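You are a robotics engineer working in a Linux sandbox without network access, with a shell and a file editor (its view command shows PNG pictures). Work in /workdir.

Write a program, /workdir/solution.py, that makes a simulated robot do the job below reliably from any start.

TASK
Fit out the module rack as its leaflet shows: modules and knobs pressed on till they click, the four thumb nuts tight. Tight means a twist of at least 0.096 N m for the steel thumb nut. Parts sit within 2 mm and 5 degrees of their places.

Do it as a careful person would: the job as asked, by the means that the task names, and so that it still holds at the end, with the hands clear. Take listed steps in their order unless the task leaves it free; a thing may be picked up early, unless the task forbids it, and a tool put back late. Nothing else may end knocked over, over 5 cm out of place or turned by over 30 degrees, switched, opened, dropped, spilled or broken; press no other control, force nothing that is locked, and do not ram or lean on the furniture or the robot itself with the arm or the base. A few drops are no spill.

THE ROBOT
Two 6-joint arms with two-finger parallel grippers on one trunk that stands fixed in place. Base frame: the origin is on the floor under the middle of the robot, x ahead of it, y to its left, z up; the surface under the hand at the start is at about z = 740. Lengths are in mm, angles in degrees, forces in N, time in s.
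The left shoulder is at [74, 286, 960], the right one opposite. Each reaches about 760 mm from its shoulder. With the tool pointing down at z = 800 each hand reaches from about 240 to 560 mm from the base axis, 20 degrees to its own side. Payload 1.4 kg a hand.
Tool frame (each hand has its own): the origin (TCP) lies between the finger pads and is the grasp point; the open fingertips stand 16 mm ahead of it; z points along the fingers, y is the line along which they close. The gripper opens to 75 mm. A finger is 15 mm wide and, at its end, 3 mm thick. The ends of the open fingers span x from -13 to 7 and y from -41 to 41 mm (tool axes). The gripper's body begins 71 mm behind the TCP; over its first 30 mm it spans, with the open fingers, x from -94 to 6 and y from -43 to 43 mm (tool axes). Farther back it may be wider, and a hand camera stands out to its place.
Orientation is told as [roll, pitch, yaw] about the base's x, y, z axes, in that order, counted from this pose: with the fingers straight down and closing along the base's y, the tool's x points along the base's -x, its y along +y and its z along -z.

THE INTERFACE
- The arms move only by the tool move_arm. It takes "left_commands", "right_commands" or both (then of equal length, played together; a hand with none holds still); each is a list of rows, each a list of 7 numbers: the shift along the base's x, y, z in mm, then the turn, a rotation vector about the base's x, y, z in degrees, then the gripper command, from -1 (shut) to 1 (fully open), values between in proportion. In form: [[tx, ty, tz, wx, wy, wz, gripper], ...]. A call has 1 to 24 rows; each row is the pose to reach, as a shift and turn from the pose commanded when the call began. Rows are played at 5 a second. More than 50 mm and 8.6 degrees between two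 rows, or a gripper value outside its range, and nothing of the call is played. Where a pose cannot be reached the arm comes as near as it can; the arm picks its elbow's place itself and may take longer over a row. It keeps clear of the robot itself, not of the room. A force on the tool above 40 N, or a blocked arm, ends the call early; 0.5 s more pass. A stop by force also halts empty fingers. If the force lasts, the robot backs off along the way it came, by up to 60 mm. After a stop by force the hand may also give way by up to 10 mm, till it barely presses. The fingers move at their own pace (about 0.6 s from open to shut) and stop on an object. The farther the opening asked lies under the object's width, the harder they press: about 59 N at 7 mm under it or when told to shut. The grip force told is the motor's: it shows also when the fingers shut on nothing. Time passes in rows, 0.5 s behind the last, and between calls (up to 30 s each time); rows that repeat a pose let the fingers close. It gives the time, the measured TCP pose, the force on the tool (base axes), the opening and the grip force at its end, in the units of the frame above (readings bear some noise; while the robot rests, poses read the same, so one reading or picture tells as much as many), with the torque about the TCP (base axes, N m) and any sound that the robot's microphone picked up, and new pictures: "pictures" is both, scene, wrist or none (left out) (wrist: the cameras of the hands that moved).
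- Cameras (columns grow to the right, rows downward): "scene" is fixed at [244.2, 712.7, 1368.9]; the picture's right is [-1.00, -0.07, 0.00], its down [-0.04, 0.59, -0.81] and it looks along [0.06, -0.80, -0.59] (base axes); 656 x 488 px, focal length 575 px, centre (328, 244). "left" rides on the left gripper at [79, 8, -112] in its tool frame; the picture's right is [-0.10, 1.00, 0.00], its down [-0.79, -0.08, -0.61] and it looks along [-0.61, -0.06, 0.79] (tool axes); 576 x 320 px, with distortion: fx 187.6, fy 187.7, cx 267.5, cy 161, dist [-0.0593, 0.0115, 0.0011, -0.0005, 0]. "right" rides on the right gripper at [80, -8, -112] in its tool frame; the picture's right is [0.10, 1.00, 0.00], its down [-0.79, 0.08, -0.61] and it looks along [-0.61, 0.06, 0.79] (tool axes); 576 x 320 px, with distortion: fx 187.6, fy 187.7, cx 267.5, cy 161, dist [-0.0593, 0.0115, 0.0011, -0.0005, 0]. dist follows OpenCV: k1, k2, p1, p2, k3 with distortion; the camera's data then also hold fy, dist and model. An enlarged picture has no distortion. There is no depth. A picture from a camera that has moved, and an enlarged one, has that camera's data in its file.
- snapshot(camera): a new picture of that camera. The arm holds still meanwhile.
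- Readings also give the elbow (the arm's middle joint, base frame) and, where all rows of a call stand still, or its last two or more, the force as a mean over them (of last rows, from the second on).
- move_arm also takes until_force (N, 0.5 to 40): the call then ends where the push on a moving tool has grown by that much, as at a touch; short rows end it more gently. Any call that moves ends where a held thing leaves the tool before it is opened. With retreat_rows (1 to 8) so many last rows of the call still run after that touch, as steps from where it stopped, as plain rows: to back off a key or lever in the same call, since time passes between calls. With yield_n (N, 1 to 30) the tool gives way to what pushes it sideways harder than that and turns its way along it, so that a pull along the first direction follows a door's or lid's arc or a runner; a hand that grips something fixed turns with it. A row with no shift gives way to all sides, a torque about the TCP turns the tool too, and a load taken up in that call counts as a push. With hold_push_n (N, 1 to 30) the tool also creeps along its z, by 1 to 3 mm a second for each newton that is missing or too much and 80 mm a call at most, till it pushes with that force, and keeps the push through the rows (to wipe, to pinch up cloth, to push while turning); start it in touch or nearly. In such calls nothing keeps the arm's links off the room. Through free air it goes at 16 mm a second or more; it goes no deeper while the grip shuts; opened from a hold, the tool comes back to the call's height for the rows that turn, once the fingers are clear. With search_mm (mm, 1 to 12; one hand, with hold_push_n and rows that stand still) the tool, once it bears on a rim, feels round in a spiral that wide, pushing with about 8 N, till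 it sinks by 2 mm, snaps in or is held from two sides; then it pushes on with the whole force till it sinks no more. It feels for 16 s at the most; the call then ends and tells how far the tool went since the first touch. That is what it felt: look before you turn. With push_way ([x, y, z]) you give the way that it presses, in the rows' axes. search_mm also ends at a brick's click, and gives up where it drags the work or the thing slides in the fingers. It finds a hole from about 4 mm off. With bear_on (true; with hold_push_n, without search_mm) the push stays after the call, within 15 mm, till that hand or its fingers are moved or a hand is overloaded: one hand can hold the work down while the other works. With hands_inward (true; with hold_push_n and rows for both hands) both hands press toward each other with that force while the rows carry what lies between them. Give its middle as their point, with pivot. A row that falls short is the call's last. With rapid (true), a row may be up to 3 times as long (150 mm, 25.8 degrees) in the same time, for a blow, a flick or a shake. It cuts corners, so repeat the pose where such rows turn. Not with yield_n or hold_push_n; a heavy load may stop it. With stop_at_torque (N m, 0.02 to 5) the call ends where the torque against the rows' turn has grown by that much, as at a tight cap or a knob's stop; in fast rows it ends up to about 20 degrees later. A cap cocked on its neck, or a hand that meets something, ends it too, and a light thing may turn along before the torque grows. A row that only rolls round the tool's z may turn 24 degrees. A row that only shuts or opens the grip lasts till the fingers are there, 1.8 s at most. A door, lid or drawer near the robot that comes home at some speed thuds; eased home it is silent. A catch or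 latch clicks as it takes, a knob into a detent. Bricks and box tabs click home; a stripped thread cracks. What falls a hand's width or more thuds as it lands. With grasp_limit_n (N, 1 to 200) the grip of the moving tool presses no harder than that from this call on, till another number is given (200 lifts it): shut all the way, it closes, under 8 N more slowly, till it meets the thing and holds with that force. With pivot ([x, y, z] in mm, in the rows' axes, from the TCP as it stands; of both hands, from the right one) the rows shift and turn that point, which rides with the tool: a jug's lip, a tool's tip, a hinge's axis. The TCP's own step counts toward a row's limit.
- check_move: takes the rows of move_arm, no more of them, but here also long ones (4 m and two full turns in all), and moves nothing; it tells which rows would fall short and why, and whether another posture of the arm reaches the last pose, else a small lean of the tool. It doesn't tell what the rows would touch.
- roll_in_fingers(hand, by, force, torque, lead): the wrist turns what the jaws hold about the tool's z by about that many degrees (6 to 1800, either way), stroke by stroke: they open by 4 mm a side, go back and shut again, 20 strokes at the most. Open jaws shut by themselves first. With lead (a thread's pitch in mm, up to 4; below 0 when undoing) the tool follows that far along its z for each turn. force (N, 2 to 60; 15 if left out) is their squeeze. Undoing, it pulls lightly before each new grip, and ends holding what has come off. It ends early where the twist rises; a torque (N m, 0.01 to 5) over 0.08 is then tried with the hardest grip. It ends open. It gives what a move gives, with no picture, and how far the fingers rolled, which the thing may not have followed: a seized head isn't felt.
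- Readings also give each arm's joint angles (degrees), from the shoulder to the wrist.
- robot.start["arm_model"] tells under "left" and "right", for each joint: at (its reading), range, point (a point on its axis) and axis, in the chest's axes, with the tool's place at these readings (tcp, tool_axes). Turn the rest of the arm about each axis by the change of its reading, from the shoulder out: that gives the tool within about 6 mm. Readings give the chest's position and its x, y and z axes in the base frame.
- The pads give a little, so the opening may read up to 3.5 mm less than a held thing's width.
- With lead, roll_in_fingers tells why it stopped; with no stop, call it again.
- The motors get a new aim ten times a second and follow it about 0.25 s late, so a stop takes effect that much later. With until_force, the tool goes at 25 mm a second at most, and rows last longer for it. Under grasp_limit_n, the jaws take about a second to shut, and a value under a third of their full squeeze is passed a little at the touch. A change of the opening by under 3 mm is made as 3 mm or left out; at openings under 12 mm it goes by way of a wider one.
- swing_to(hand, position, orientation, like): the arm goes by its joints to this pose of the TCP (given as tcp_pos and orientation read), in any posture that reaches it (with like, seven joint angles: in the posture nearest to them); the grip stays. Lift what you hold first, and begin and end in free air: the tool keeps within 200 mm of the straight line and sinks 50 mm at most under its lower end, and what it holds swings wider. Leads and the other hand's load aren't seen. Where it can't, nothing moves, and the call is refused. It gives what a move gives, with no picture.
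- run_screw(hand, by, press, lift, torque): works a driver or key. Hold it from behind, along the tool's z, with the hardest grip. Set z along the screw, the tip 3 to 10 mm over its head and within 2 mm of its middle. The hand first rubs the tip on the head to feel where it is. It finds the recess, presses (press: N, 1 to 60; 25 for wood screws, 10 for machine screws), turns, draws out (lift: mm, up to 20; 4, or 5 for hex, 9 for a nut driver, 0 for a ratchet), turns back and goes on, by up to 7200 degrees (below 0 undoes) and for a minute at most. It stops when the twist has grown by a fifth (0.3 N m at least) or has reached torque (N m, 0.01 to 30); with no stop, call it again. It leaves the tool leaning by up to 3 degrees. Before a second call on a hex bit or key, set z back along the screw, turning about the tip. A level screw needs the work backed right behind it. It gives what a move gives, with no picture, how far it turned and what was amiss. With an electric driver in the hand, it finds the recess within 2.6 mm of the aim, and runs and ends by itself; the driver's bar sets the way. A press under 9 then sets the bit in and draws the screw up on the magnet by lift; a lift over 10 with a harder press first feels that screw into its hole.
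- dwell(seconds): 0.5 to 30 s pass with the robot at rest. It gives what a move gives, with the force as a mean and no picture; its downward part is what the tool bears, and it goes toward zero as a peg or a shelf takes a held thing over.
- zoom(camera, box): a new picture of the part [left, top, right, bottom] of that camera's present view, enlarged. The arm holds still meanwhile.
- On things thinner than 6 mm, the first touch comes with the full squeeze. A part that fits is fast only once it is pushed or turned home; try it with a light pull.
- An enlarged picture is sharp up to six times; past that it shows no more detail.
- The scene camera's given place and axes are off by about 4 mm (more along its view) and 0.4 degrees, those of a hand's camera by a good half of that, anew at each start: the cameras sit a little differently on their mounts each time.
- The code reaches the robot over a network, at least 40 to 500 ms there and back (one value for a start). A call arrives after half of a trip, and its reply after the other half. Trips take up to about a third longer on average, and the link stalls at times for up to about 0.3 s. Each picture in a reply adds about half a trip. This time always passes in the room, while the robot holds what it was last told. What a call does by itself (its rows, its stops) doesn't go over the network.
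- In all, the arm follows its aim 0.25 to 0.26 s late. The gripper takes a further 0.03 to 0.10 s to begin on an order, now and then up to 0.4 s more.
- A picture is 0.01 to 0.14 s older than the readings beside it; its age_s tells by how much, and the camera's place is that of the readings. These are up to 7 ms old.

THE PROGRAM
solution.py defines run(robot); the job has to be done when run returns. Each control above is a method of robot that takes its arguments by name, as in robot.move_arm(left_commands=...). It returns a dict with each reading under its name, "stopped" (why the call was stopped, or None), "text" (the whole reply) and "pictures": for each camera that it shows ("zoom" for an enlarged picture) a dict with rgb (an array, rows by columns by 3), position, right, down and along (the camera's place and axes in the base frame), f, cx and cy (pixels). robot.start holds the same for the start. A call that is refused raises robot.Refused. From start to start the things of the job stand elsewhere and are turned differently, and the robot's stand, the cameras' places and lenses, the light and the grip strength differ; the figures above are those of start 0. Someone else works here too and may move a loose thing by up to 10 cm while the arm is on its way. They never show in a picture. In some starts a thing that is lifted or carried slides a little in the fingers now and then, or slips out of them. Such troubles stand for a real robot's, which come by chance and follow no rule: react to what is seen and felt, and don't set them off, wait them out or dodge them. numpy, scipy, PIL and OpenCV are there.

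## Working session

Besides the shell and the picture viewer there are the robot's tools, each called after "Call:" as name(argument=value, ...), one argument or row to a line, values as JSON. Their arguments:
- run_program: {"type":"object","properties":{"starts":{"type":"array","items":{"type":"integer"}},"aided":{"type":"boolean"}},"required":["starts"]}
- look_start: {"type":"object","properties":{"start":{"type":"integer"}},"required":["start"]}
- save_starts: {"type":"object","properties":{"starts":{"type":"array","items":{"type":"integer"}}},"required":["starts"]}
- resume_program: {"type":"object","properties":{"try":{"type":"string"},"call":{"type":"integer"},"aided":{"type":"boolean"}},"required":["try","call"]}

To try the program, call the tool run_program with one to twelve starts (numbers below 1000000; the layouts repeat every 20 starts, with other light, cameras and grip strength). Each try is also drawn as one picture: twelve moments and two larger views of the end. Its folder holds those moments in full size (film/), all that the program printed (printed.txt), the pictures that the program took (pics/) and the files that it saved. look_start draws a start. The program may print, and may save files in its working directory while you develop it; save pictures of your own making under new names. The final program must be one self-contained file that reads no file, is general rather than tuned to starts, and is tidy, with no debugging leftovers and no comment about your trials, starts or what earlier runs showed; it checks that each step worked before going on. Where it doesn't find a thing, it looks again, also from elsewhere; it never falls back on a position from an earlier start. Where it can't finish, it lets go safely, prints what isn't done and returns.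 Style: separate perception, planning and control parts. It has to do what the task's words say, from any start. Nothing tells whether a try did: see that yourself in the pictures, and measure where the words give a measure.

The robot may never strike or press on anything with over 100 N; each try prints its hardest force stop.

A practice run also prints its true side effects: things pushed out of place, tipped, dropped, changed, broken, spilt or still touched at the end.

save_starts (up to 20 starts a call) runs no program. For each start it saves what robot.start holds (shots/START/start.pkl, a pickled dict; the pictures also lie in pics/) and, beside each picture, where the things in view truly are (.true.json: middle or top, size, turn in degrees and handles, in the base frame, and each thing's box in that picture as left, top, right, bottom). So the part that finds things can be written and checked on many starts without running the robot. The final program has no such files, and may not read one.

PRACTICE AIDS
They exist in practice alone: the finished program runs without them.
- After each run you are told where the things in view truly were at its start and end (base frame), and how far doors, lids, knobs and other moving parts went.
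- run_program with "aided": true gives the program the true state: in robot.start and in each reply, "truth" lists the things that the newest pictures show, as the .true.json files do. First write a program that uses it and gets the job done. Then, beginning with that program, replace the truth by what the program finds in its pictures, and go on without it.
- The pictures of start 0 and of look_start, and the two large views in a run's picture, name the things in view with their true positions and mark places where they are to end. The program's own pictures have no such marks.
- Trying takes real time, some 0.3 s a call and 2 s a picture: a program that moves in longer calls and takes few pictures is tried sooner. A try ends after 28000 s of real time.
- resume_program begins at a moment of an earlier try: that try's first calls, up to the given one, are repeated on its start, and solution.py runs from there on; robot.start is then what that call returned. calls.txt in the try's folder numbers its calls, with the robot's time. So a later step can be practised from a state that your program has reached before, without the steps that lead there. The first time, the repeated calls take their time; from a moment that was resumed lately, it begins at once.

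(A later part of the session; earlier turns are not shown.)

```bash
cd /workdir && cat src/p2_view.py src/p3_world.py
```

```text
# ======================================================================================================
# Perception: pictures and edges
# ======================================================================================================

# Hue and its spread in degrees, and the least saturation, of the coloured materials in white light.
HUES = {"red": (1, 9, 0.40), "blue": (216, 20, 0.30), "yellow": (48, 6.5, 0.50), "green": (122, 24, 0.25),
        "brown": (16, 14, 0.20), "wood": (33, 8, 0.25)}
PIXEL_MIDDLE = 0.5


def material_odds(rgb):
    """How well each white-balanced colour suits each material, from 0 to 1; the materials are the last axis."""
    flat = np.ascontiguousarray(rgb, np.float32).reshape(1, -1, 3)
    hue, saturation, value = cv2.cvtColor(np.maximum(flat, 0), cv2.COLOR_RGB2HSV)[0].T
    chroma = saturation * value
    odds = np.ones((len(hue), len(MATERIALS)), np.float32)
    for name, (middle, spread, least) in HUES.items():
        off = (hue - middle + 180) % 360 - 180
        odds[:, MATERIAL[name]] = (np.exp(-0.5 * off ** 2 / (spread ** 2 + (120 / (chroma + 2)) ** 2))
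                                   * np.clip(0.5 + (chroma / (value + 6) - least) / 0.3, 0, 1))
    plain = np.clip(0.5 + (0.27 - chroma / (value + 20)) / 0.25, 0, 1)
    odds[:, MATERIAL["grey"]] = plain
    odds[:, MATERIAL["dark"]] = np.maximum(plain, np.clip(1.5 - value / 40, 0, 1)) * np.clip(2 - value / 90, 0.2, 1)
    return odds.reshape(rgb.shape[:-1] + (len(MATERIALS),))


def white_of(rgb):
    """The colour cast of a picture that shows much of the grey board: its commonest near-neutral colour."""
    colours = cv2.blur(np.asarray(rgb, np.float32), (5, 5))[::4, ::4].reshape(-1, 3)
    colours = colours[(colours.min(1) > 45) & (colours.max(1) < 235)]
    colours /= colours.mean(1, keepdims=True)
    white = np.array([1.04, 1.0, 0.96])
    for width in np.geomspace(0.07, 0.025, 12):
        weight = np.exp(-0.5 * ((colours - white) ** 2).sum(1) / width ** 2)
        white = (weight @ colours + white) / (weight.sum() + 1)
    return white


def camera_pose(data):
    U, _, V = np.linalg.svd(np.array([data["right"], data["down"], data["along"]], float).T)
    return pose(data["position"], U @ V)


def edge_contrast(step, brightness):
    contrast = step / (6 + 0.12 * brightness)
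    return contrast ** 2 / (1 + contrast ** 2)


class Picture:
    """A picture free of distortion and colour cast, and the pose T of its camera (x right, y down, z along)."""

    def __init__(self, data, white):
        self.f, self.centre = float(data["f"]), np.array([data["cx"], data["cy"]], float) - PIXEL_MIDDLE
        image = np.asarray(data["rgb"])
        if data.get("dist") is not None:
            K = np.array([[self.f, 0, self.centre[0]], [0, self.f, self.centre[1]], [0, 0, 1]])
            lens = K.copy()
            lens[1, 1] = data.get("fy", self.f)
            image = cv2.undistort(image, lens, np.asarray(data["dist"], float), None, K)
        self.image = (image / white).astype(np.float32)
        self.T = camera_pose(data)
        self.hand = None                # the gripper's shape and pose when the picture was taken

    @property
    def size(self):
        return np.array(self.image.shape[1::-1])

    @property
    def eye(self):
        return self.T[:3, 3]

    def around(self, point, radius, grain=0.0):
        """The part that shows a ball round a point, shrunk till a pixel spans grain mm; None if it is out of view."""
        pixel, depth = self.project(point)
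        if depth < 40:
            return None
        half = 12 + 1.3 * radius * self.f / depth
        low, high = np.maximum(pixel - half, 0).astype(int), np.minimum(pixel + half, self.size).astype(int)
        scale = min(1.0, depth / (self.f * grain + 1e-9))
        if (scale * (high - low)).min() < 14:
            return None
        part = copy.copy(self)
        part.image = cv2.resize(self.image[low[1]:high[1], low[0]:high[0]], None, fx=scale, fy=scale,
                                interpolation=cv2.INTER_AREA)
        part.f, part.centre = self.f * scale, (self.centre - low + PIXEL_MIDDLE) * scale - PIXEL_MIDDLE
        return part

    def project(self, points):
        """Pixels and depths of points."""
        local = (points - self.eye) @ self.T[:3, :3]
        return self.centre + self.f * local[..., :2] / np.maximum(local[..., 2:], 1e-3), local[..., 2]

    def rays(self, pixels):
        pixels = np.asarray(pixels, float)
        flat = (pixels - self.centre) / self.f
        return unit(np.concatenate([flat, np.ones(pixels.shape[:-1] + (1,))], -1) @ self.T[:3, :3].T)

    def on_level(self, pixels, z):
        rays = self.rays(pixels)
        return self.eye + rays * ((z - self.eye[2]) / np.minimum(rays[..., 2:], -1e-3))

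    def holds(self, pixels, margin=0.0):
        return ((pixels >= margin) & (pixels <= self.size - 1 - margin)).all(-1)

    def at(self, pixels, image=None):
        pixels = np.asarray(pixels, np.float32)
        return cv2.remap(self.image if image is None else image, pixels[..., 0], pixels[..., 1], cv2.INTER_LINEAR,
                         borderMode=cv2.BORDER_REPLICATE)


def cast(origin, rays, solids):
    """Traces unit rays through (shape, pose) pairs: distance, pair's number, solid's number and material."""
    distance = np.full(len(rays), np.inf)
    owner, part, material = np.full(len(rays), -1), np.full(len(rays), -1), np.zeros(len(rays), int)
    for k, (shape, T) in enumerate(solids):
        to_middle = carry(T, shape.middle) - origin
        gap = to_middle @ to_middle - shape.radius ** 2
        near = np.flatnonzero(rays @ to_middle > np.sqrt(gap)) if gap > 0 else np.arange(len(rays))
        if len(near):
            t, solid = shape.hits((origin - T[:3, 3]) @ T[:3, :3], rays[near] @ T[:3, :3])
            closer = t < distance[near]
            near, solid = near[closer], solid[closer]
            distance[near], owner[near], part[near], material[near] = t[closer], k, solid, shape.materials[solid]
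    return distance, owner, part, material


class Edges:
    """Points on those edges of some solids that a picture should show, and where it does show them."""

    CHOICES = 3

    def __init__(self, picture, solids, wanted, pitch=9.0):
        self.picture = picture
        eye, found = picture.eye, []
        for k in wanted:
            shape, T = solids[k]
            span = max(np.linalg.norm(carry(T, shape.middle) - eye), 0.8 * shape.radius)
            spacing = np.clip(pitch * span / picture.f, shape.radius / 40, shape.radius / 5)
            points, tangents, steps = shape.edge_points(carry(inverse(T), eye), spacing)
            found.append((carry(T, points), tangents @ T[:3, :3].T, points + steps, np.full(len(points), k)))
        points, tangents, local, owner = (np.concatenate(column) for column in zip(*found))
        pixels, depth = picture.project(points)
        along = picture.project(points + 0.1 * tangents)[0] - pixels
        keep = picture.holds(pixels, 6) & (depth > 30) & (np.linalg.norm(along, axis=1) * depth > 0.02 * picture.f)
        points, local, owner, pixels, along = points[keep], local[keep], owner[keep], pixels[keep], unit(along[keep])
        normal = np.c_[-along[:, 1], along[:, 0]]
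        probes = pixels + np.array([0, -2, 2, -5, 5])[:, None, None] * normal
        distance, hit, part, material = (a.reshape(5, -1) for a in
                                         cast(eye, picture.rays(probes.reshape(-1, 2)), solids))
        range_ = np.linalg.norm(points - eye, axis=1)
        shown = (distance[0] > range_ - 0.4) & ~((distance[3:] < range_ - 12) & (hit[3:] != owner)).any(0)
        outline = np.abs(np.minimum(distance[1], 5e3) - np.minimum(distance[2], 5e3)) > 4 + 12 * range_ / picture.f
        crease = (material[1] == material[2]) & ~outline & (hit[1] == hit[2])
        shown &= ~(crease & (part[1] != part[2]))
        self.local, self.owner, self.normal, self.range = local[shown], owner[shown], normal[shown], range_[shown]
        self.trust = np.where(material[1] == material[2], np.where(crease, 0.3, 0.6), 1.0)[shown]
        self.before, self.after = material[1][shown], material[2][shown]
        self.darker_first = 1.0 * (self.before == MATERIAL["dark"]) - (self.after == MATERIAL["dark"])
        self.pixels = picture.project(self.points([T for _, T in solids]))[0]
        self.offset = self.strength = np.zeros((len(self.pixels), self.CHOICES))

    def points(self, poses):
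        T = np.asarray(poses)[self.owner]
        return np.einsum("nij,nj->ni", T[:, :3, :3], self.local) + T[:, :3, 3]

    def search(self, reach):
        """Finds the best steps in colour along each normal, judged by the materials that belong on both sides."""
        if len(self.pixels) == 0:
            return self
        widest = int(np.ceil(np.max(reach)))
        across = np.arange(-widest - 4, widest + 5)
        line = self.pixels[:, None] + across[None, :, None] * self.normal[:, None]
        tangent = np.c_[self.normal[:, 1], -self.normal[:, 0]][:, None]
        profile = sum(self.picture.at(line + k * tangent) for k in (-1.5, -0.5, 0.5, 1.5)) / 4
        width, rows = profile.shape[1] - 6, np.arange(len(line))
        one, two, three = (profile[:, 3 + k:3 + k + width] - profile[:, 3 - k:3 - k + width] for k in (1, 2, 3))
        step = np.linalg.norm(0.55 * one + 0.35 * two + 0.1 * three, axis=2)
        near, far = (profile[:, :width] + profile[:, 1:width + 1]) / 2, (profile[:, 5:-1] + profile[:, 6:]) / 2
        suits = ((0.1 + 0.9 * material_odds(near)[rows, :, self.before])
                 * (0.1 + 0.9 * material_odds(far)[rows, :, self.after]))
        suits *= np.where((far - near).sum(2) * self.darker_first[:, None] < 0, 0.3, 1.0)
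        score = (suits * edge_contrast(step, (near + far).mean(2)))[:, 1:-1]
        left, middle, right = step[:, :-2], step[:, 1:-1], step[:, 2:]
        score *= ((middle > left) & (middle >= right) & self.picture.holds(line[:, 4:-4], 2)
                  & (np.abs(across[4:-4]) <= np.reshape(reach, (-1, 1))))
        exact = across[4:-4] + 0.5 * (left - right) / np.minimum(left - 2 * middle + right, -1e-6)
        best = np.argsort(-score, axis=1)[:, :self.CHOICES]
        self.strength = np.take_along_axis(score, best, 1)
        self.offset = np.where(self.strength > 0, np.take_along_axis(exact, best, 1), 0.0)
        return self

    def compare(self, poses, sigma):
        """For each point: its miss of its likeliest edge in pixels, the weight of that match, and the rate at
        which a twist of its solid moves it across the edge."""
        picture, points = self.picture, self.points(poses)
        pixels, depth = picture.project(points)
        slant = -((pixels - picture.centre) * self.normal).sum(1) / picture.f
        rate = (np.c_[self.normal, slant] * (picture.f / np.maximum(depth, 1))[:, None]) @ picture.T[:3, :3].T
        miss = self.offset - ((pixels - self.pixels) * self.normal).sum(1, keepdims=True)
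        odds = self.strength * np.exp(-0.5 * (miss / np.reshape(sigma, (-1, 1))) ** 2)
        total = odds.sum(1)
        arms = points - np.asarray(poses)[self.owner, :3, 3]
        return (odds * miss).sum(1) / (total + 1e-9), total / (total + 0.12), np.c_[rate, np.cross(arms, rate)]

    def noise(self):
        """The error of a point in pixels. Those of one solid err together, so many count for no more than a few."""
        counts = np.bincount(self.owner, self.trust)[self.owner]
        return np.hypot(0.35, 0.12 * self.picture.f / self.range) * np.sqrt((1 + counts / 25) / self.trust)


# ======================================================================================================
# Perception: where the hands and the things truly are
# ======================================================================================================

POOR_MATCH = 0.3        # with fewer of its edges found, a thing is not where it is thought to be


def spread(shift, turn, about=np.zeros(3)):
    """The covariance of a twist from deviations in mm and degrees, the turn being about a given point."""
    M = lever(-np.asarray(about, float))
    return M @ np.diag(np.r_[np.broadcast_to(shift, 3), np.broadcast_to(turn, 3) * DEG] ** 2) @ M.T


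def both_axes(R):
    return np.kron(np.eye(2), R)


class Thing:
    """A rigid thing. Its pose is kept relative to its parent: another thing, a hand's name, or None for the room."""

    def __init__(self, kind, colour, shape):
        self.kind, self.colour, self.shape = kind, colour, shape
        self.parent, self.local = None, None
        self.slot = None                # its place in the covariance
        self.views = []                 # pictures that show it where it lies

    @property
    def found(self):
        return self.local is not None

    @property
    def loose(self):
        return self.found and self.parent is None

    def __str__(self):
        noun = {"large": "large knob", "small": "small knob", "nut": "thumb nut"}.get(self.kind, self.kind)
        return f"{self.colour} {noun}" if self.colour else noun


class ArmErrors:
    """How a hand's true pose departs from what its motors read."""

    OFFSET, STAND, FLEX, PLAY, SLACK, MOUNT = (slice(k, k + 6) for k in range(0, 36, 6))
    COUNT = 36
    PRIOR = np.r_[np.array([2, 1, 1, 3, 3, 3]) * DEG, 7, 7, 7, np.full(3, 1.5 * DEG),
                  np.array([0, 0.04, 0.06, 0.25, 0.4, 0]) * DEG, np.array([0.1, 0.05, 0.05, 0.1, 0.1, 0.1]) * DEG,
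                  np.full(3, 0.6), np.full(3, 0.15 * DEG), np.full(3, 3.0), np.full(3, 0.25 * DEG)]
    STAND_CENTRE = np.array([400.0, 0.0, 850.0])
    MASSES = np.array([1.2, 1.0, 0.5, 0.4, 0.7])

    def __init__(self, hand):
        self.hand = hand
        self.values = np.zeros(self.COUNT)
        self.values[self.FLEX] = np.array([0, 0.05, 0.1, 0.55, 0.8, 0]) * DEG
        self.values[self.PLAY] = -np.array([0.22, 0.05, 0.05, 0.05, 0.05, 0.05]) * DEG

    def weight_torques(self, q):
        points, axes, T = joint_frames(self.hand, q)
        lumps = np.vstack([(points[1:4] + points[2:5]) / 2, points[4], carry(T, [-40, 0, -90])])
        torques = np.einsum("jlc,jc->jl", np.cross(lumps - points[:, None], -EZ), axes) * self.MASSES * 9.81e-3
        return np.triu(torques, -1).sum(1)

    def bend(self, q, sense):
        return self.values[self.OFFSET] + self.values[self.FLEX] * self.weight_torques(q) + self.values[self.PLAY] * sense

    def stand(self):
        return nudged(pose(self.STAND_CENTRE), self.values[self.STAND]) @ pose(-self.STAND_CENTRE)

    def tool(self, q, sense):
        """The true pose of the tool when the motors read q and last turned in the given senses."""
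        return nudged(self.stand() @ forward(self.hand, q + self.bend(q, sense)), self.values[self.SLACK])

    def rate(self, q, sense):
        """The twist of the tool for a change in each of the values."""
        J = both_axes(self.stand()[:3, :3]) @ jacobian(self.hand, q + self.bend(q, sense))
        return np.hstack([J, lever(self.tool(q, sense)[:3, 3] - self.STAND_CENTRE), J * self.weight_torques(q),
                          J * sense, np.eye(6), np.zeros((6, 6))])

    def rough_joints(self, T):
        """The readings at which the tool has these true poses, to within a degree; for stacks of poses."""
        return joints_for(self.hand, inverse(self.stand()) @ T) - self.values[self.OFFSET]

    def joints(self, T, sense=0.0):
        """The readings at which the tool has this true pose; NaN out of reach."""
        true = joints_for(self.hand, inverse(self.stand()) @ nudged(T, -self.values[self.SLACK]))
        return true - self.bend(true - self.values[self.OFFSET], sense)


class World:
    """One Kalman filter over the errors of both arms and the poses of all things, fed by edges in pictures."""

    def __init__(self, mounts):
        self.mounts = mounts
        self.errors = {hand: ArmErrors(hand) for hand in HANDS}
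        self.arm_slot = {hand: slice(k * ArmErrors.COUNT, (k + 1) * ArmErrors.COUNT) for k, hand in enumerate(HANDS)}
        self.joints, self.sense = {}, {hand: np.zeros(6) for hand in HANDS}
        self.rack, self.board = Thing("rack", None, rack_shape()), Thing("board", None, board_shape())
        self.modules = {colour: Thing("module", colour, module_shape(colour)) for colour in COLOURS}
        self.knobs = [Thing(size, colour, knob_shape(size, colour)) for size in SHAFT_X for colour in COLOURS]
        self.nuts = [Thing("nut", None, nut_shape()) for _ in COLOURS]
        self.parts = [*self.modules.values(), *self.nuts, *self.knobs]
        self.things = [self.rack, self.board, *self.parts]
        for k, thing in enumerate(self.things):
            thing.slot = slice(2 * ArmErrors.COUNT + 6 * k, 2 * ArmErrors.COUNT + 6 * k + 6)
        self.P = np.diag(np.r_[ArmErrors.PRIOR, ArmErrors.PRIOR, np.zeros(6 * len(self.things))] ** 2)

    def pose(self, item):
        """The true pose of a thing or of a hand's tool."""
        if item is None:
            return np.eye(4)
        if item in HANDS:
            return self.errors[item].tool(self.joints[item], self.sense[item])
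        return self.pose(item.parent) @ item.local

    def camera(self, hand):
        return self.pose(hand) @ self.mount(hand)

    def mount(self, hand):
        return nudged(self.mounts[hand], self.errors[hand].values[ArmErrors.MOUNT])

    def solids(self, but=()):
        return [(thing.shape, self.pose(thing)) for thing in self.things if thing.found and thing not in but]

    def rate(self, item):
        """The twist of a thing or a tool, in the room's axes, for a change in each of the filter's values."""
        rate = np.zeros((6, len(self.P)))
        if item in HANDS:
            rate[:, self.arm_slot[item]] = self.errors[item].rate(self.joints[item], self.sense[item])
        elif item is not None:
            R = self.pose(item.parent)[:3, :3]
            rate = lever(R @ item.local[:3, 3]) @ self.rate(item.parent)
            rate[:, item.slot] = both_axes(R)
        return rate

    def camera_rate(self, hand):
        R = self.pose(hand)[:3, :3]
        rate = lever(R @ self.mount(hand)[:3, 3]) @ self.rate(hand)
        rate[:, self.arm_slot[hand]][:, ArmErrors.MOUNT] = both_axes(R)
        return rate

    def put(self, thing, local, covariance, parent=None):
        """Starts the estimate of a thing afresh."""
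        thing.parent, thing.local = parent, local
        self.P[thing.slot, :] = self.P[:, thing.slot] = 0
        self.P[thing.slot, thing.slot] = covariance

    def hand_over(self, thing, parent):
        """Keeps a thing's pose relative to another parent from now on."""
        T, base = self.pose(thing), self.pose(parent)
        change = np.eye(len(self.P))
        change[thing.slot] = both_axes(base[:3, :3].T) @ (self.rate(thing) - lever((T - base)[:3, 3]) @ self.rate(parent))
        self.P = change @ self.P @ change.T
        thing.parent, thing.local = parent, inverse(base) @ T

    def loosen(self, thing, covariance):
        self.P[thing.slot, thing.slot] += covariance

    def anchor(self, thing):
        """Takes a thing's pose as exact, so that the frame of all estimates stops drifting."""
        shared = self.P[:, thing.slot]
        self.P = self.P - shared @ np.linalg.solve(shared[thing.slot], shared.T)

    def floor(self, point):
        """The height of the board or the table under a point."""
        over = np.abs(carry(inverse(self.pose(self.board)), point)[..., :2]) < BOARD_HALF
        return np.where(over.all(-1), BOARD_Z, TABLE_Z)

    def arm_moved(self, hand, q):
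        """Notes a new reading. What the error model misses at one posture is forgotten on the way to the next."""
        step = q - self.joints.get(hand, q)
        self.joints[hand] = q
        self.sense[hand] = np.clip(self.sense[hand] + step / (0.1 * DEG), -1, 1)
        kept = np.exp(-np.linalg.norm(step) / (40 * DEG))
        rows = np.arange(len(self.P))[self.arm_slot[hand]][ArmErrors.SLACK]
        self.errors[hand].values[ArmErrors.SLACK] *= kept
        self.P[rows, :] *= kept
        self.P[:, rows] *= kept
        self.P[rows, rows] += (1 - kept ** 2) * ArmErrors.PRIOR[ArmErrors.SLACK] ** 2

    def apply(self, step):
        for hand in HANDS:
            self.errors[hand].values = self.errors[hand].values + step[self.arm_slot[hand]]
        for thing in self.things:
            if thing.found:
                thing.local = nudged(thing.local, step[thing.slot])

    def state(self):
        return [errors.values for errors in self.errors.values()], [thing.local for thing in self.things]

    def restore(self, state):
        for errors, values in zip(self.errors.values(), state[0]):
            errors.values = values
        for thing, local in zip(self.things, state[1]):
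            thing.local = local

    def seen_at(self, hand, thing, seen, covariance):
        """Takes in that a thing was seen at this pose in the axes of a hand's camera."""
        total = np.zeros(len(self.P))
        for _ in range(4):
            T, camera = self.pose(thing), self.camera(hand)
            G = self.rate(thing) - lever(T[:3, 3] - camera[:3, 3]) @ self.camera_rate(hand)
            gain = self.P @ G.T @ np.linalg.inv(G @ self.P @ G.T + covariance)
            step = gain @ (twist_to(T, camera @ seen) + G @ total) - total
            self.apply(step)
            total += step
        self.P -= gain @ G @ self.P

    def observe(self, picture, hand, opening):
        """Refines all estimates by a picture of a hand's camera. Returns how well each thing in view matched."""
        things, before = [thing for thing in self.things if thing.found], self.state()
        gripper = hand_shape(opening)
        P, scores = self.fit_edges(picture, hand, gripper, things, things)
        sound = [thing for thing in things if scores.get(thing, 1) > POOR_MATCH]
        if len(sound) < len(things):
            self.restore(before)
            P = self.fit_edges(picture, hand, gripper, things, sound)[0]
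        self.P = (P + P.T) / 2
        picture.T, picture.hand = self.camera(hand), (gripper, self.pose(hand))
        return scores

    def fit_edges(self, picture, hand, gripper, things, trusted):
        items, shapes = things + [hand], [thing.shape for thing in things] + [gripper]
        wanted = [k for k, item in enumerate(items) if item in trusted or item == hand]
        total, identity = np.zeros(len(self.P)), np.eye(len(self.P))

        def poses():
            picture.T = self.camera(hand)
            return [self.pose(item) for item in items]

        for first in (True, False):
            now, camera_rate = poses(), self.camera_rate(hand)
            edges = Edges(picture, list(zip(shapes, now)), wanted)
            G = np.array([self.rate(item) - lever(T[:3, 3] - picture.eye) @ camera_rate for item, T in zip(items, now)])
            for k in np.flatnonzero([shape.radius < 30 for shape in shapes]):
                ray = unit(now[k][:3, 3] - picture.eye)         # the size of a small thing tells too little of its range
                G[k, :3] -= np.outer(ray, ray @ G[k, :3])
            rows = np.einsum("ni,nij->nj", edges.compare(now, 1.0)[2], G[edges.owner])
            doubt = np.sqrt(np.maximum(((rows @ self.P) * rows).sum(1), 0))
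            reach = np.clip(3 * doubt + 3, 3, 16 if first else 4)
            edges.search(reach)
            noise = edges.noise()
            for share in np.linspace(1, 0, 7 if first else 3):
                sigma = 0.9 * (reach / 2) ** share
                miss, weight, _ = edges.compare(poses(), sigma)
                weight = weight / (noise * sigma / 0.9) ** 2
                gain = np.linalg.solve(identity + self.P @ (rows.T @ (rows * weight[:, None])), identity)
                step = gain @ (self.P @ (rows.T @ (weight * miss)) - total)
                self.apply(step)
                total += step
        weight = edges.compare(poses(), 1.0)[1]
        matched, due = (np.bincount(edges.owner, w, len(items)) for w in (weight * edges.trust, edges.trust))
        return gain @ self.P, {thing: matched[k] / due[k] for k, thing in enumerate(things) if due[k] >= 8}
```

```bash
cd /workdir && cat src/p4_find.py src/p5_terrain.py
```

```text
# ======================================================================================================
# Perception: finding and recognising things
# ======================================================================================================

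class Cues:
    """Maps of how well each pixel of a picture suits an edge in each of eight directions, and each material."""

    def __init__(self, picture):
        self.picture, image = picture, picture.image
        gx, gy = (cv2.Sobel(image, cv2.CV_32F, *order, scale=0.25) for order in ((1, 0), (0, 1)))
        xx, xy, yy = (gx * gx).sum(2), (gx * gy).sum(2), (gy * gy).sum(2)
        steps = np.sqrt(np.abs(np.dstack([c * c * xx + 2 * c * s * xy + s * s * yy for c, s in
                                          ((np.cos(a), np.sin(a)) for a in np.arange(8) * np.pi / 8)])))
        along = (steps / (steps.max(2, keepdims=True) + 1e-6)) ** 4
        self.edge = cv2.GaussianBlur(along * edge_contrast(steps, image.mean(2, keepdims=True)), (0, 0), 0.7)
        self.odds = 0.1 + 0.9 * material_odds(image)

    def votes(self, shape, T, others, shifts):
        """The support for a shape at each of some shifts from a pose, and the most that it could have."""
        picture = self.picture
        edges = Edges(picture, [(shape, T), picture.hand, *others], [0], pitch=4)
        pixels = picture.project(edges.points([T]) + shifts[:, None])[0]
        heading = np.round(np.arctan2(edges.normal[:, 1], edges.normal[:, 0]) * 8 / np.pi).astype(int) % 8
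        support = picture.holds(pixels) * edges.trust
        for side, cue, channel in ((0, self.edge, heading), (-2, self.odds, edges.before), (2, self.odds, edges.after)):
            spot = np.clip(np.round(pixels + side * edges.normal).astype(int), 0, picture.size - 1)
            support = support * cue[spot[..., 1], spot[..., 0], channel]
        return support.sum(1), edges.trust.sum()


def level_shifts(span, step):
    steps = np.arange(-np.ceil(span / step), np.ceil(span / step) + 1) * step
    return np.array([(x, y, 0.0) for x in steps for y in steps])


def best_guesses(shape, poses, others, pictures, span, count):
    """Slides a shape from each of some poses over the level; returns the poses that the pictures support best."""
    grain = np.clip(shape.radius / 18, 0.9, 4.5)
    middles = np.array([carry(T, shape.middle) for T in poses])
    extent = np.linalg.norm(middles - middles.mean(0), axis=1).max() + shape.radius + 1.4 * span
    parts = [picture.around(middles.mean(0), extent, grain) for picture in pictures]
    cues, shifts, guesses = [Cues(part) for part in parts if part], level_shifts(span, 1.3 * grain), []
    for T in poses if cues else []:
        support, due = (sum(column) for column in zip(*(cue.votes(shape, T, others, shifts) for cue in cues)))
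        guesses.append((support.max() / (due + 15), shifted(T, shifts[support.argmax()])))
    return [T for _, T in sorted(guesses, key=lambda guess: -guess[0])[:count]]


class Fit:
    """A shape's pose, refined from a guess by its edges in some pictures, and how well these match."""

    CAMERA_SLOP = 0.8       # how far the pictures may disagree about a place

    def __init__(self, shape, guess, prior, others, pictures):
        self.shape, self.T = shape, guess
        stiffness = np.eye(6 + 3 * len(pictures)) / self.CAMERA_SLOP ** 2
        stiffness[:6, :6] = np.linalg.inv(prior)
        offsets, slop = np.zeros((len(pictures), 3)), np.clip(shape.radius / 7, 2.5, 10)
        for reach_mm in (slop, slop / 2.5):
            middle, views = carry(self.T, shape.middle), []
            for k, picture in enumerate(pictures):
                part = picture.around(middle, shape.radius + reach_mm, max(0.25, reach_mm / 8))
                if part:
                    reach = max(3, reach_mm * part.f / np.linalg.norm(middle - part.eye))
                    edges = Edges(part, [(shape, shifted(self.T, offsets[k])), part.hand, *others], [0], pitch=6)
                    views += [(k, edges.search(reach), reach, edges.noise())] if len(edges.pixels) else []
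            for share in np.linspace(1, 0, 5):
                H, pull = stiffness, stiffness @ np.r_[twist_to(self.T, guess), -offsets.ravel()]
                for k, edges, reach, noise in views:
                    sigma = 0.9 * (reach / 2) ** share
                    miss, weight, rate = edges.compare([shifted(self.T, offsets[k])], sigma)
                    weight = weight / (noise * sigma / 0.9) ** 2
                    rate = np.hstack([rate, np.kron(np.arange(len(pictures)) == k, rate[:, :3])])
                    H, pull = H + rate.T @ (rate * weight[:, None]), pull + rate.T @ (weight * miss)
                step = np.linalg.solve(H, pull)
                self.T, offsets = nudged(self.T, step[:6]), offsets + step[6:].reshape(-1, 3)
        self.covariance = np.linalg.inv(H)[:6, :6]
        matched = sum(edges.compare([shifted(self.T, offsets[k])], 0.9)[1] @ edges.trust for k, edges, _, _ in views)
        self.score = matched / (8 + sum(edges.trust.sum() for _, edges, _, _ in views))


def find_rack(world, picture):
    """The best fit of the rack in a picture whose camera may be several degrees off."""
    shape = world.rack.shape
    poses = [pose((x, y, BOARD_Z), rots(2, yaw * DEG)) for x in range(360, 700, 90) for y in range(-225, 230, 90)
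             for yaw in range(-18, 19, 6)]
    guesses = best_guesses(shape, poses, [], [picture], 45, 6)
    return max((Fit(shape, T, spread(20, 5), [], [picture]) for T in guesses), key=lambda fit: fit.score, default=None)


LYING_MODULE = 88 * DEG
SEARCH_AREA = np.array([[-262.0, -365.0], [160.0, 385.0]])        # where parts can lie, in the rack's frame


def resting(shape, R, middle, floor):
    """The pose of a shape that is turned by R and rests on a level, with its middle over a point."""
    return pose((*(middle - R @ shape.middle)[:2], floor - (shape.skin @ R[2]).min()), R)


def likely_poses(world, thing, place):
    """The poses in which a thing may rest at a place, by kind of rest, each kind with its spread."""
    floors = np.unique(world.floor(place + level_shifts(12, 12)))

    def poses(turns, yaws):
        return [resting(thing.shape, rots(2, yaw) @ R, place, floor) for floor in levels for R in turns
                for yaw in np.linspace(0, 2 * np.pi, yaws, endpoint=False)]

    if thing.kind == "module":
        levels = [BOARD_Z]
        return [(poses([np.eye(3)], 36), spread((8, 8, 0.3), (0.3, 0.3, 8))),
                (poses(rots(0, [LYING_MODULE, -LYING_MODULE]), 36), spread((8, 8, 1.5), (2, 2, 8), 30 * EZ))]
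    levels, flat = floors, spread((3, 3, 0.3), (0.5, 0.5, 15))
    kinds = [(poses([np.eye(3)], 1), flat), (poses([rots(0, np.pi)], 1), flat), (poses([rots(0, np.pi / 2)], 16), flat)]
    if len(floors) > 1:
        levels = [TABLE_Z]
        kinds.append((poses(rots(0, np.array([35, 145]) * DEG), 4), spread((3, 3, 1.5), 8)))
    return kinds


def best_views(pictures, place, others, count):
    """The pictures that show a place best, from directions as different as there are."""
    rated = []
    for picture in pictures:
        pixel, depth = picture.project(place)
        ray = place - picture.eye
        hidden = cast(picture.eye, unit(ray + level_shifts(5, 5)), [picture.hand, *others])[0] < np.linalg.norm(ray) - 25
        if depth > 0 and picture.holds(pixel, 10) and hidden.mean() < 0.5:
            rated.append([min(picture.f / depth, 2.5) * (1 - hidden.mean()), picture, ray])
    chosen = []
    while rated and len(chosen) < count:
        _, picture, ray = rated.pop(int(np.argmax([entry[0] for entry in rated])))
        chosen.append(picture)
        for entry in rated:
            entry[0] *= min(1.0, 0.4 + angle_between(ray, entry[2]))
    return chosen


def same_rest(thing, A, B):
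    """Whether two poses of a thing are about the same; a round thing may be spun about its axis."""
    turn = np.linalg.norm(twist_to(A, B)[3:]) if thing.kind == "module" else angle_between(A[:3, 2], B[:3, 2])
    return turn < 25 * DEG and np.linalg.norm(carry(A, thing.shape.middle) - carry(B, thing.shape.middle)) < 12


class Verdict:
    """Which of some things lies at a place, and how: the best fit, and its lead over any other answer."""

    def __init__(self, world, things, place, pictures, span):
        others, fits = world.solids(but=things), []
        self.views = best_views(pictures, place, others, 3)
        for thing in things if self.views else []:
            for poses, prior in likely_poses(world, thing, place):
                guesses = best_guesses(thing.shape, poses, others, self.views, span, min(4, len(poses)))
                fits += [(Fit(thing.shape, T, prior, others, self.views), thing) for T in guesses]
        fits.sort(key=lambda entry: -entry[0].score)
        self.score = self.lead = 0.0
        if fits:
            self.fit, self.thing = fits[0]
            rivals = [fit.score for fit, thing in fits if thing is not self.thing or not same_rest(thing, fit.T, self.fit.T)]
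            self.score = self.fit.score
            self.lead = self.score - max(rivals, default=0.0)


def unexplained(world, picture):
    """For each pixel: the point that it shows a little over the floor, and whether no known thing is in the way."""
    step = 3
    pixels = np.stack(np.meshgrid(*(np.arange(1, n + 2, step) for n in picture.size)), -1)
    solids = [(world.board.shape, world.pose(world.board)), picture.hand, (STAND, np.eye(4)), *world.solids([world.board])]
    _, owner, _, material = cast(picture.eye, picture.rays(pixels.reshape(-1, 2)), solids)
    taken = ((owner > 0) | ((owner == 0) & (material == MATERIAL["any"]))).reshape(pixels.shape[:2]).astype(np.uint8)
    taken = cv2.dilate(np.kron(taken, np.ones((step, step), np.uint8)), np.ones((5, 5), np.uint8))
    width, height = picture.size
    points = picture.on_level(np.stack(np.meshgrid(np.arange(width), np.arange(height)), -1), BOARD_Z + 5)
    in_rack = carry(inverse(world.pose(world.rack)), points)[..., :2]
    return points, (taken[:height, :width] == 0) & ((in_rack > SEARCH_AREA[0]) & (in_rack < SEARCH_AREA[1])).all(-1)


def pixel_areas(points):
    return np.linalg.norm(np.cross(np.gradient(points, axis=0), np.gradient(points, axis=1)), axis=2)


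def module_spots(world, picture, colour):
    """The middles of large patches of a colour, each with its area."""
    points, free = unexplained(world, picture)
    patch = free & (material_odds(cv2.blur(picture.image, (3, 3)))[..., MATERIAL[colour]] > 0.6)
    count, labels = cv2.connectedComponents(patch.astype(np.uint8))
    areas = np.bincount(labels.ravel(), pixel_areas(points).ravel(), count)
    return [(areas[k], picture.on_level(np.argwhere(labels == k).mean(0)[::-1], BOARD_Z + 30))
            for k in range(1, count) if areas[k] > 1500]


def small_spots(world, picture):
    """Small patches that stand out from the floor round them: strength, place, and the colours that they have."""
    points, free = unexplained(world, picture)
    if not free.any():
        return []
    areas = pixel_areas(points)
    grain = np.sqrt(np.median(areas[free]))
    image = cv2.GaussianBlur(picture.image, (0, 0), 0.8)
    floor = cv2.medianBlur(np.clip(image, 0, 255).astype(np.uint8), 2 * int(np.clip(22 / grain, 8, 45)) + 1)
    odd = np.minimum(np.abs(np.log((image + 10) / (floor + 10.0))).max(2), 0.5) * free
    odd = cv2.GaussianBlur(odd.astype(np.float32), (0, 0), 4.5 / grain)
    peaks = (odd >= cv2.dilate(odd, np.ones((2 * int(9 / grain) + 1,) * 2, np.uint8))) & (odd > 0.09) & free
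    odds, spots = material_odds(image), []
    for row, column in np.argwhere(peaks):
        near = free & (np.abs(points - points[row, column]).max(2) < 14)
        colours = [colour for colour in COLOURS if areas[near] @ (odds[near, MATERIAL[colour]] > 0.55) > 35]
        floor_z = world.floor(points[row, column])
        spots.append((odd[row, column], picture.on_level([column, row], floor_z + 7), colours))
    return spots


# ======================================================================================================
# Planning: free room, ways and viewpoints
# ======================================================================================================

def stand_shape():
    """The robot's platform and the feet of its arms, in the base frame."""
    shape = Shape().box((0, 166), (-436, 436), (TABLE_Z, 858), "dark")
    for hand in HANDS:
        shape.cylinder(*arm_base(hand)[:2], 62, (TABLE_Z, 1020), "dark")
    return shape.done()


def bench_shape():
    """Room left to the other things on the bench, in the rack's frame: leaflets, shirts, walls and boxes."""
    shape = Shape().block((150, 450, -700, 300, -10), (310, 450, -700, 300, 270), "any")
    shape.box((-240, 160), (-700, -355), (-10, 45), "any")
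    shape.box((-600, 450), (-850, -650), (-10, 900), "any").box((350, 600), (-700, 800), (-10, 900), "any")
    return shape.box((-240, 450), (355, 700), (-10, 90), "any").done(200)


STAND, BENCH = stand_shape(), bench_shape()
FINGER_POINTS = np.vstack([finger_blocks(Shape(), 0, [1], slice(3, 6)).done().surface(4.0),
                           finger_blocks(Shape(), 0, [1], slice(0, 4)).done().surface(7.0)])
BODY_POINTS = np.vstack([Shape().box((-98, 10), (-47, 47), (-95, -67), "dark").done().surface(12.0),
                         Shape().cylinder(-44, 0, 34, (-200, -100), "dark").done().surface(25.0),
                         Shape().box((-10, 70), (-10, 14), (-130, -112), "dark").done().surface(12.0)])
CAMERA_POINTS = Shape().box((-14, 14), (-14, 14), (-25, 3), "dark").done().surface(9.0)


def hand_points(mount, opening):
    """Points on the outside of a hand, in its tool frame; the body and the camera are given some reserve."""
    finger = FINGER_POINTS + opening / 2 * EY
    return np.vstack([finger, finger * [1, -1, 1], BODY_POINTS, carry(mount, CAMERA_POINTS)])


def carry_all(poses, points):
    return points @ poses[:, :3, :3].transpose(0, 2, 1) + poses[:, None, :3, 3]


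def poses_of(points, axes):
    poses = np.tile(np.eye(4), (len(axes), 1, 1))
    poses[:, :3, :3], poses[:, :3, 3] = axes, points
    return poses


class Terrain:
    """A map of heights. What lies above it can be reached from straight overhead."""

    CELL, CORNER, CELLS = 2.0, np.array([0.0, -700.0]), np.array([500, 700])
    MARGINS = (1.0, 2.5, 4.5, 7.0, 10.0)

    def __init__(self, solids):
        self.height = np.full(self.CELLS, TABLE_Z, np.float32)
        for shape, T in solids:
            outline = carry(T, shape.skin)
            low, high = self.cells(outline.min(0) - self.CELL), self.cells(outline.max(0) + self.CELL)
            i, j = np.mgrid[low[0]:high[0] + 1, low[1]:high[1] + 1].reshape(2, -1)
            sky = carry(T, shape.middle) + 1e6 * EZ
            rays = unit(np.c_[self.CORNER + (np.c_[i, j] + 0.5) * self.CELL, np.full(len(i), BOARD_Z)] - sky)
            top = sky[2] + rays[:, 2] * shape.hits(carry(inverse(T), sky), rays @ T[:3, :3])[0]
            self.height[i, j] = np.maximum(self.height[i, j], top)
        self.grown = []
        for margin in self.MARGINS:
            offsets = np.arange(-5, 6) * self.CELL
            disc = np.hypot(offsets, offsets[:, None]) <= margin + self.CELL / 2
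            self.grown.append(cv2.dilate(self.height, disc.astype(np.uint8)))

    def cells(self, points):
        index = np.clip(((points[..., :2] - self.CORNER) / self.CELL).astype(int), 0, self.CELLS - 1)
        return index[..., 0], index[..., 1]

    def at(self, points):
        return self.height[self.cells(points)]

    def room(self, poses, points):
        """For each pose of a body given by points: the widest margin that it keeps sideways, 0 if it collides."""
        room = np.zeros(len(poses))
        for first in range(0, len(poses), 400):
            placed = carry_all(poses[first:first + 400], points)
            (i, j), z = self.cells(placed), placed[..., 2]
            free = np.arange(len(placed))
            for margin, grown in zip(self.MARGINS, self.grown):
                free = free[(grown[i[free], j[free]] < z[free]).all(1)]
                room[first + free] = margin
        return room

    def lift_needed(self, poses, points):
        """How far each pose lies too low to keep the widest margin."""
        placed = carry_all(poses, points)
        return (self.grown[-1][self.cells(placed)] - placed[..., 2]).max(1)

    def in_sight(self, eyes, targets):
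        """Which targets are seen from which eyes."""
        rays = eyes[:, None] - targets
        rays /= np.maximum(rays[..., 2:], 1.0)
        clear = np.ones(rays.shape[:2], bool)
        for rise in (14, 24, 36, 48, 58, 68, 110):
            points = targets + rise * rays
            clear &= self.at(points) < points[..., 2]
        return clear


def terrain_of(world, but=(), extra=()):
    held = [thing for thing in world.things if thing.parent in HANDS]
    solids = [(STAND, np.eye(4)), *world.solids([*but, *held]), *extra]
    return Terrain(solids + ([(BENCH, world.pose(world.rack))] if world.rack.found else []))


HIGH_POSTURE = np.array([0, 0, 76]) * DEG
PARKED = np.array([20, -25, 15, 84, 0, 0]) * DEG


def joint_steps(hand, waypoints, pace=1.0):
    """Cuts a way through joint space into steps that each fit in one row."""
    path = []
    for a, b in zip(waypoints, waypoints[1:]):
        twists = np.array([jacobian(hand, a + share * (b - a)) @ (b - a) for share in (0, 0.5, 1)])
        count = max(np.linalg.norm(twists[:, :3], axis=1).max() / 32,
                    np.linalg.norm(twists[:, 3:], axis=1).max() / (6 * DEG))
        path += list(np.linspace(a, b, int(np.ceil(count / pace)) + 1)[1:])
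    return path


def plan_way(errors, terrain, start, goal, points):
    """Readings that lead from start to goal, raising the hand on the way as far as it has to."""
    ways = []
    for share in (0, 0.15, 0.3, 0.5, 0.75, 1):
        a, b = start.copy(), goal.copy()
        for q in (a, b):
            q[1:4] += share * (HIGH_POSTURE - q[1:4])
        path = joint_steps(errors.hand, [start, a, b, goal])
        knots = np.array([start, *path])
        samples = np.vstack([knots, (knots[1:] + knots[:-1]) / 2])
        low = terrain.lift_needed(np.array([errors.tool(q, 0.0) for q in samples]), points)
        ways.append((np.maximum(low + 8 - max(0, low[0] + 8, low[len(path)] + 8), 0).sum(), path))
        if ways[-1][0] == 0:
            break
    return min(ways, key=lambda way: way[0])[1]


LOOKING_WIDTH = 24.0                                           # the opening at which the fingers hide least
SURVEY_WINDOW = np.array([[-0.74, -0.84], [0.74, -0.03]])      # what a survey picture covers, in tangents of angles
CLOSE_WINDOW = np.array([[-0.9, -0.7], [0.9, -0.15]])          # where a thing may lie for a close look


class Viewpoints:
    """A random choice of poses that a hand can take, with its camera in a box."""

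    def __init__(self, world, terrain, hand, low, high, count, rng):
        eyes, mount = rng.uniform(low, high, (count, 3)), world.mount(hand)
        heading = np.arctan2(*(eyes - arm_base(hand))[:, 1::-1].T)
        axes = tool_axes(heading + rng.uniform(-105, 105, count) * DEG, rng.uniform(-35, 35, count) * DEG)
        poses = poses_of(eyes - axes @ mount[:3, 3], axes)
        poses = poses[joint_room(world.errors[hand].rough_joints(poses)) > 3 * DEG]
        self.poses = poses[terrain.lift_needed(poses, hand_points(mount, 40)[::3]) < -20]
        self.hand, self.terrain, self.cameras = hand, terrain, self.poses @ mount
        self.eyes = self.cameras[:, :3, 3]

    def worth(self, targets, window):
        """How well each pose shows each target, from 0 to 1: near, steep and unhidden is best."""
        local = (targets - self.eyes[:, None]) @ self.cameras[:, :3, :3]
        flat = local[..., :2] / np.maximum(local[..., 2:], 1.0)
        inside = ((flat > window[0]) & (flat < window[1])).all(-1)
        range_ = np.linalg.norm(local, axis=-1)
        steep = np.clip((self.eyes[:, None, 2] - targets[:, 2]) / range_ / 0.6, 0, 1) ** 2
        return inside * self.terrain.in_sight(self.eyes, targets) * steep / (1 + (range_ / 330) ** 4)
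```

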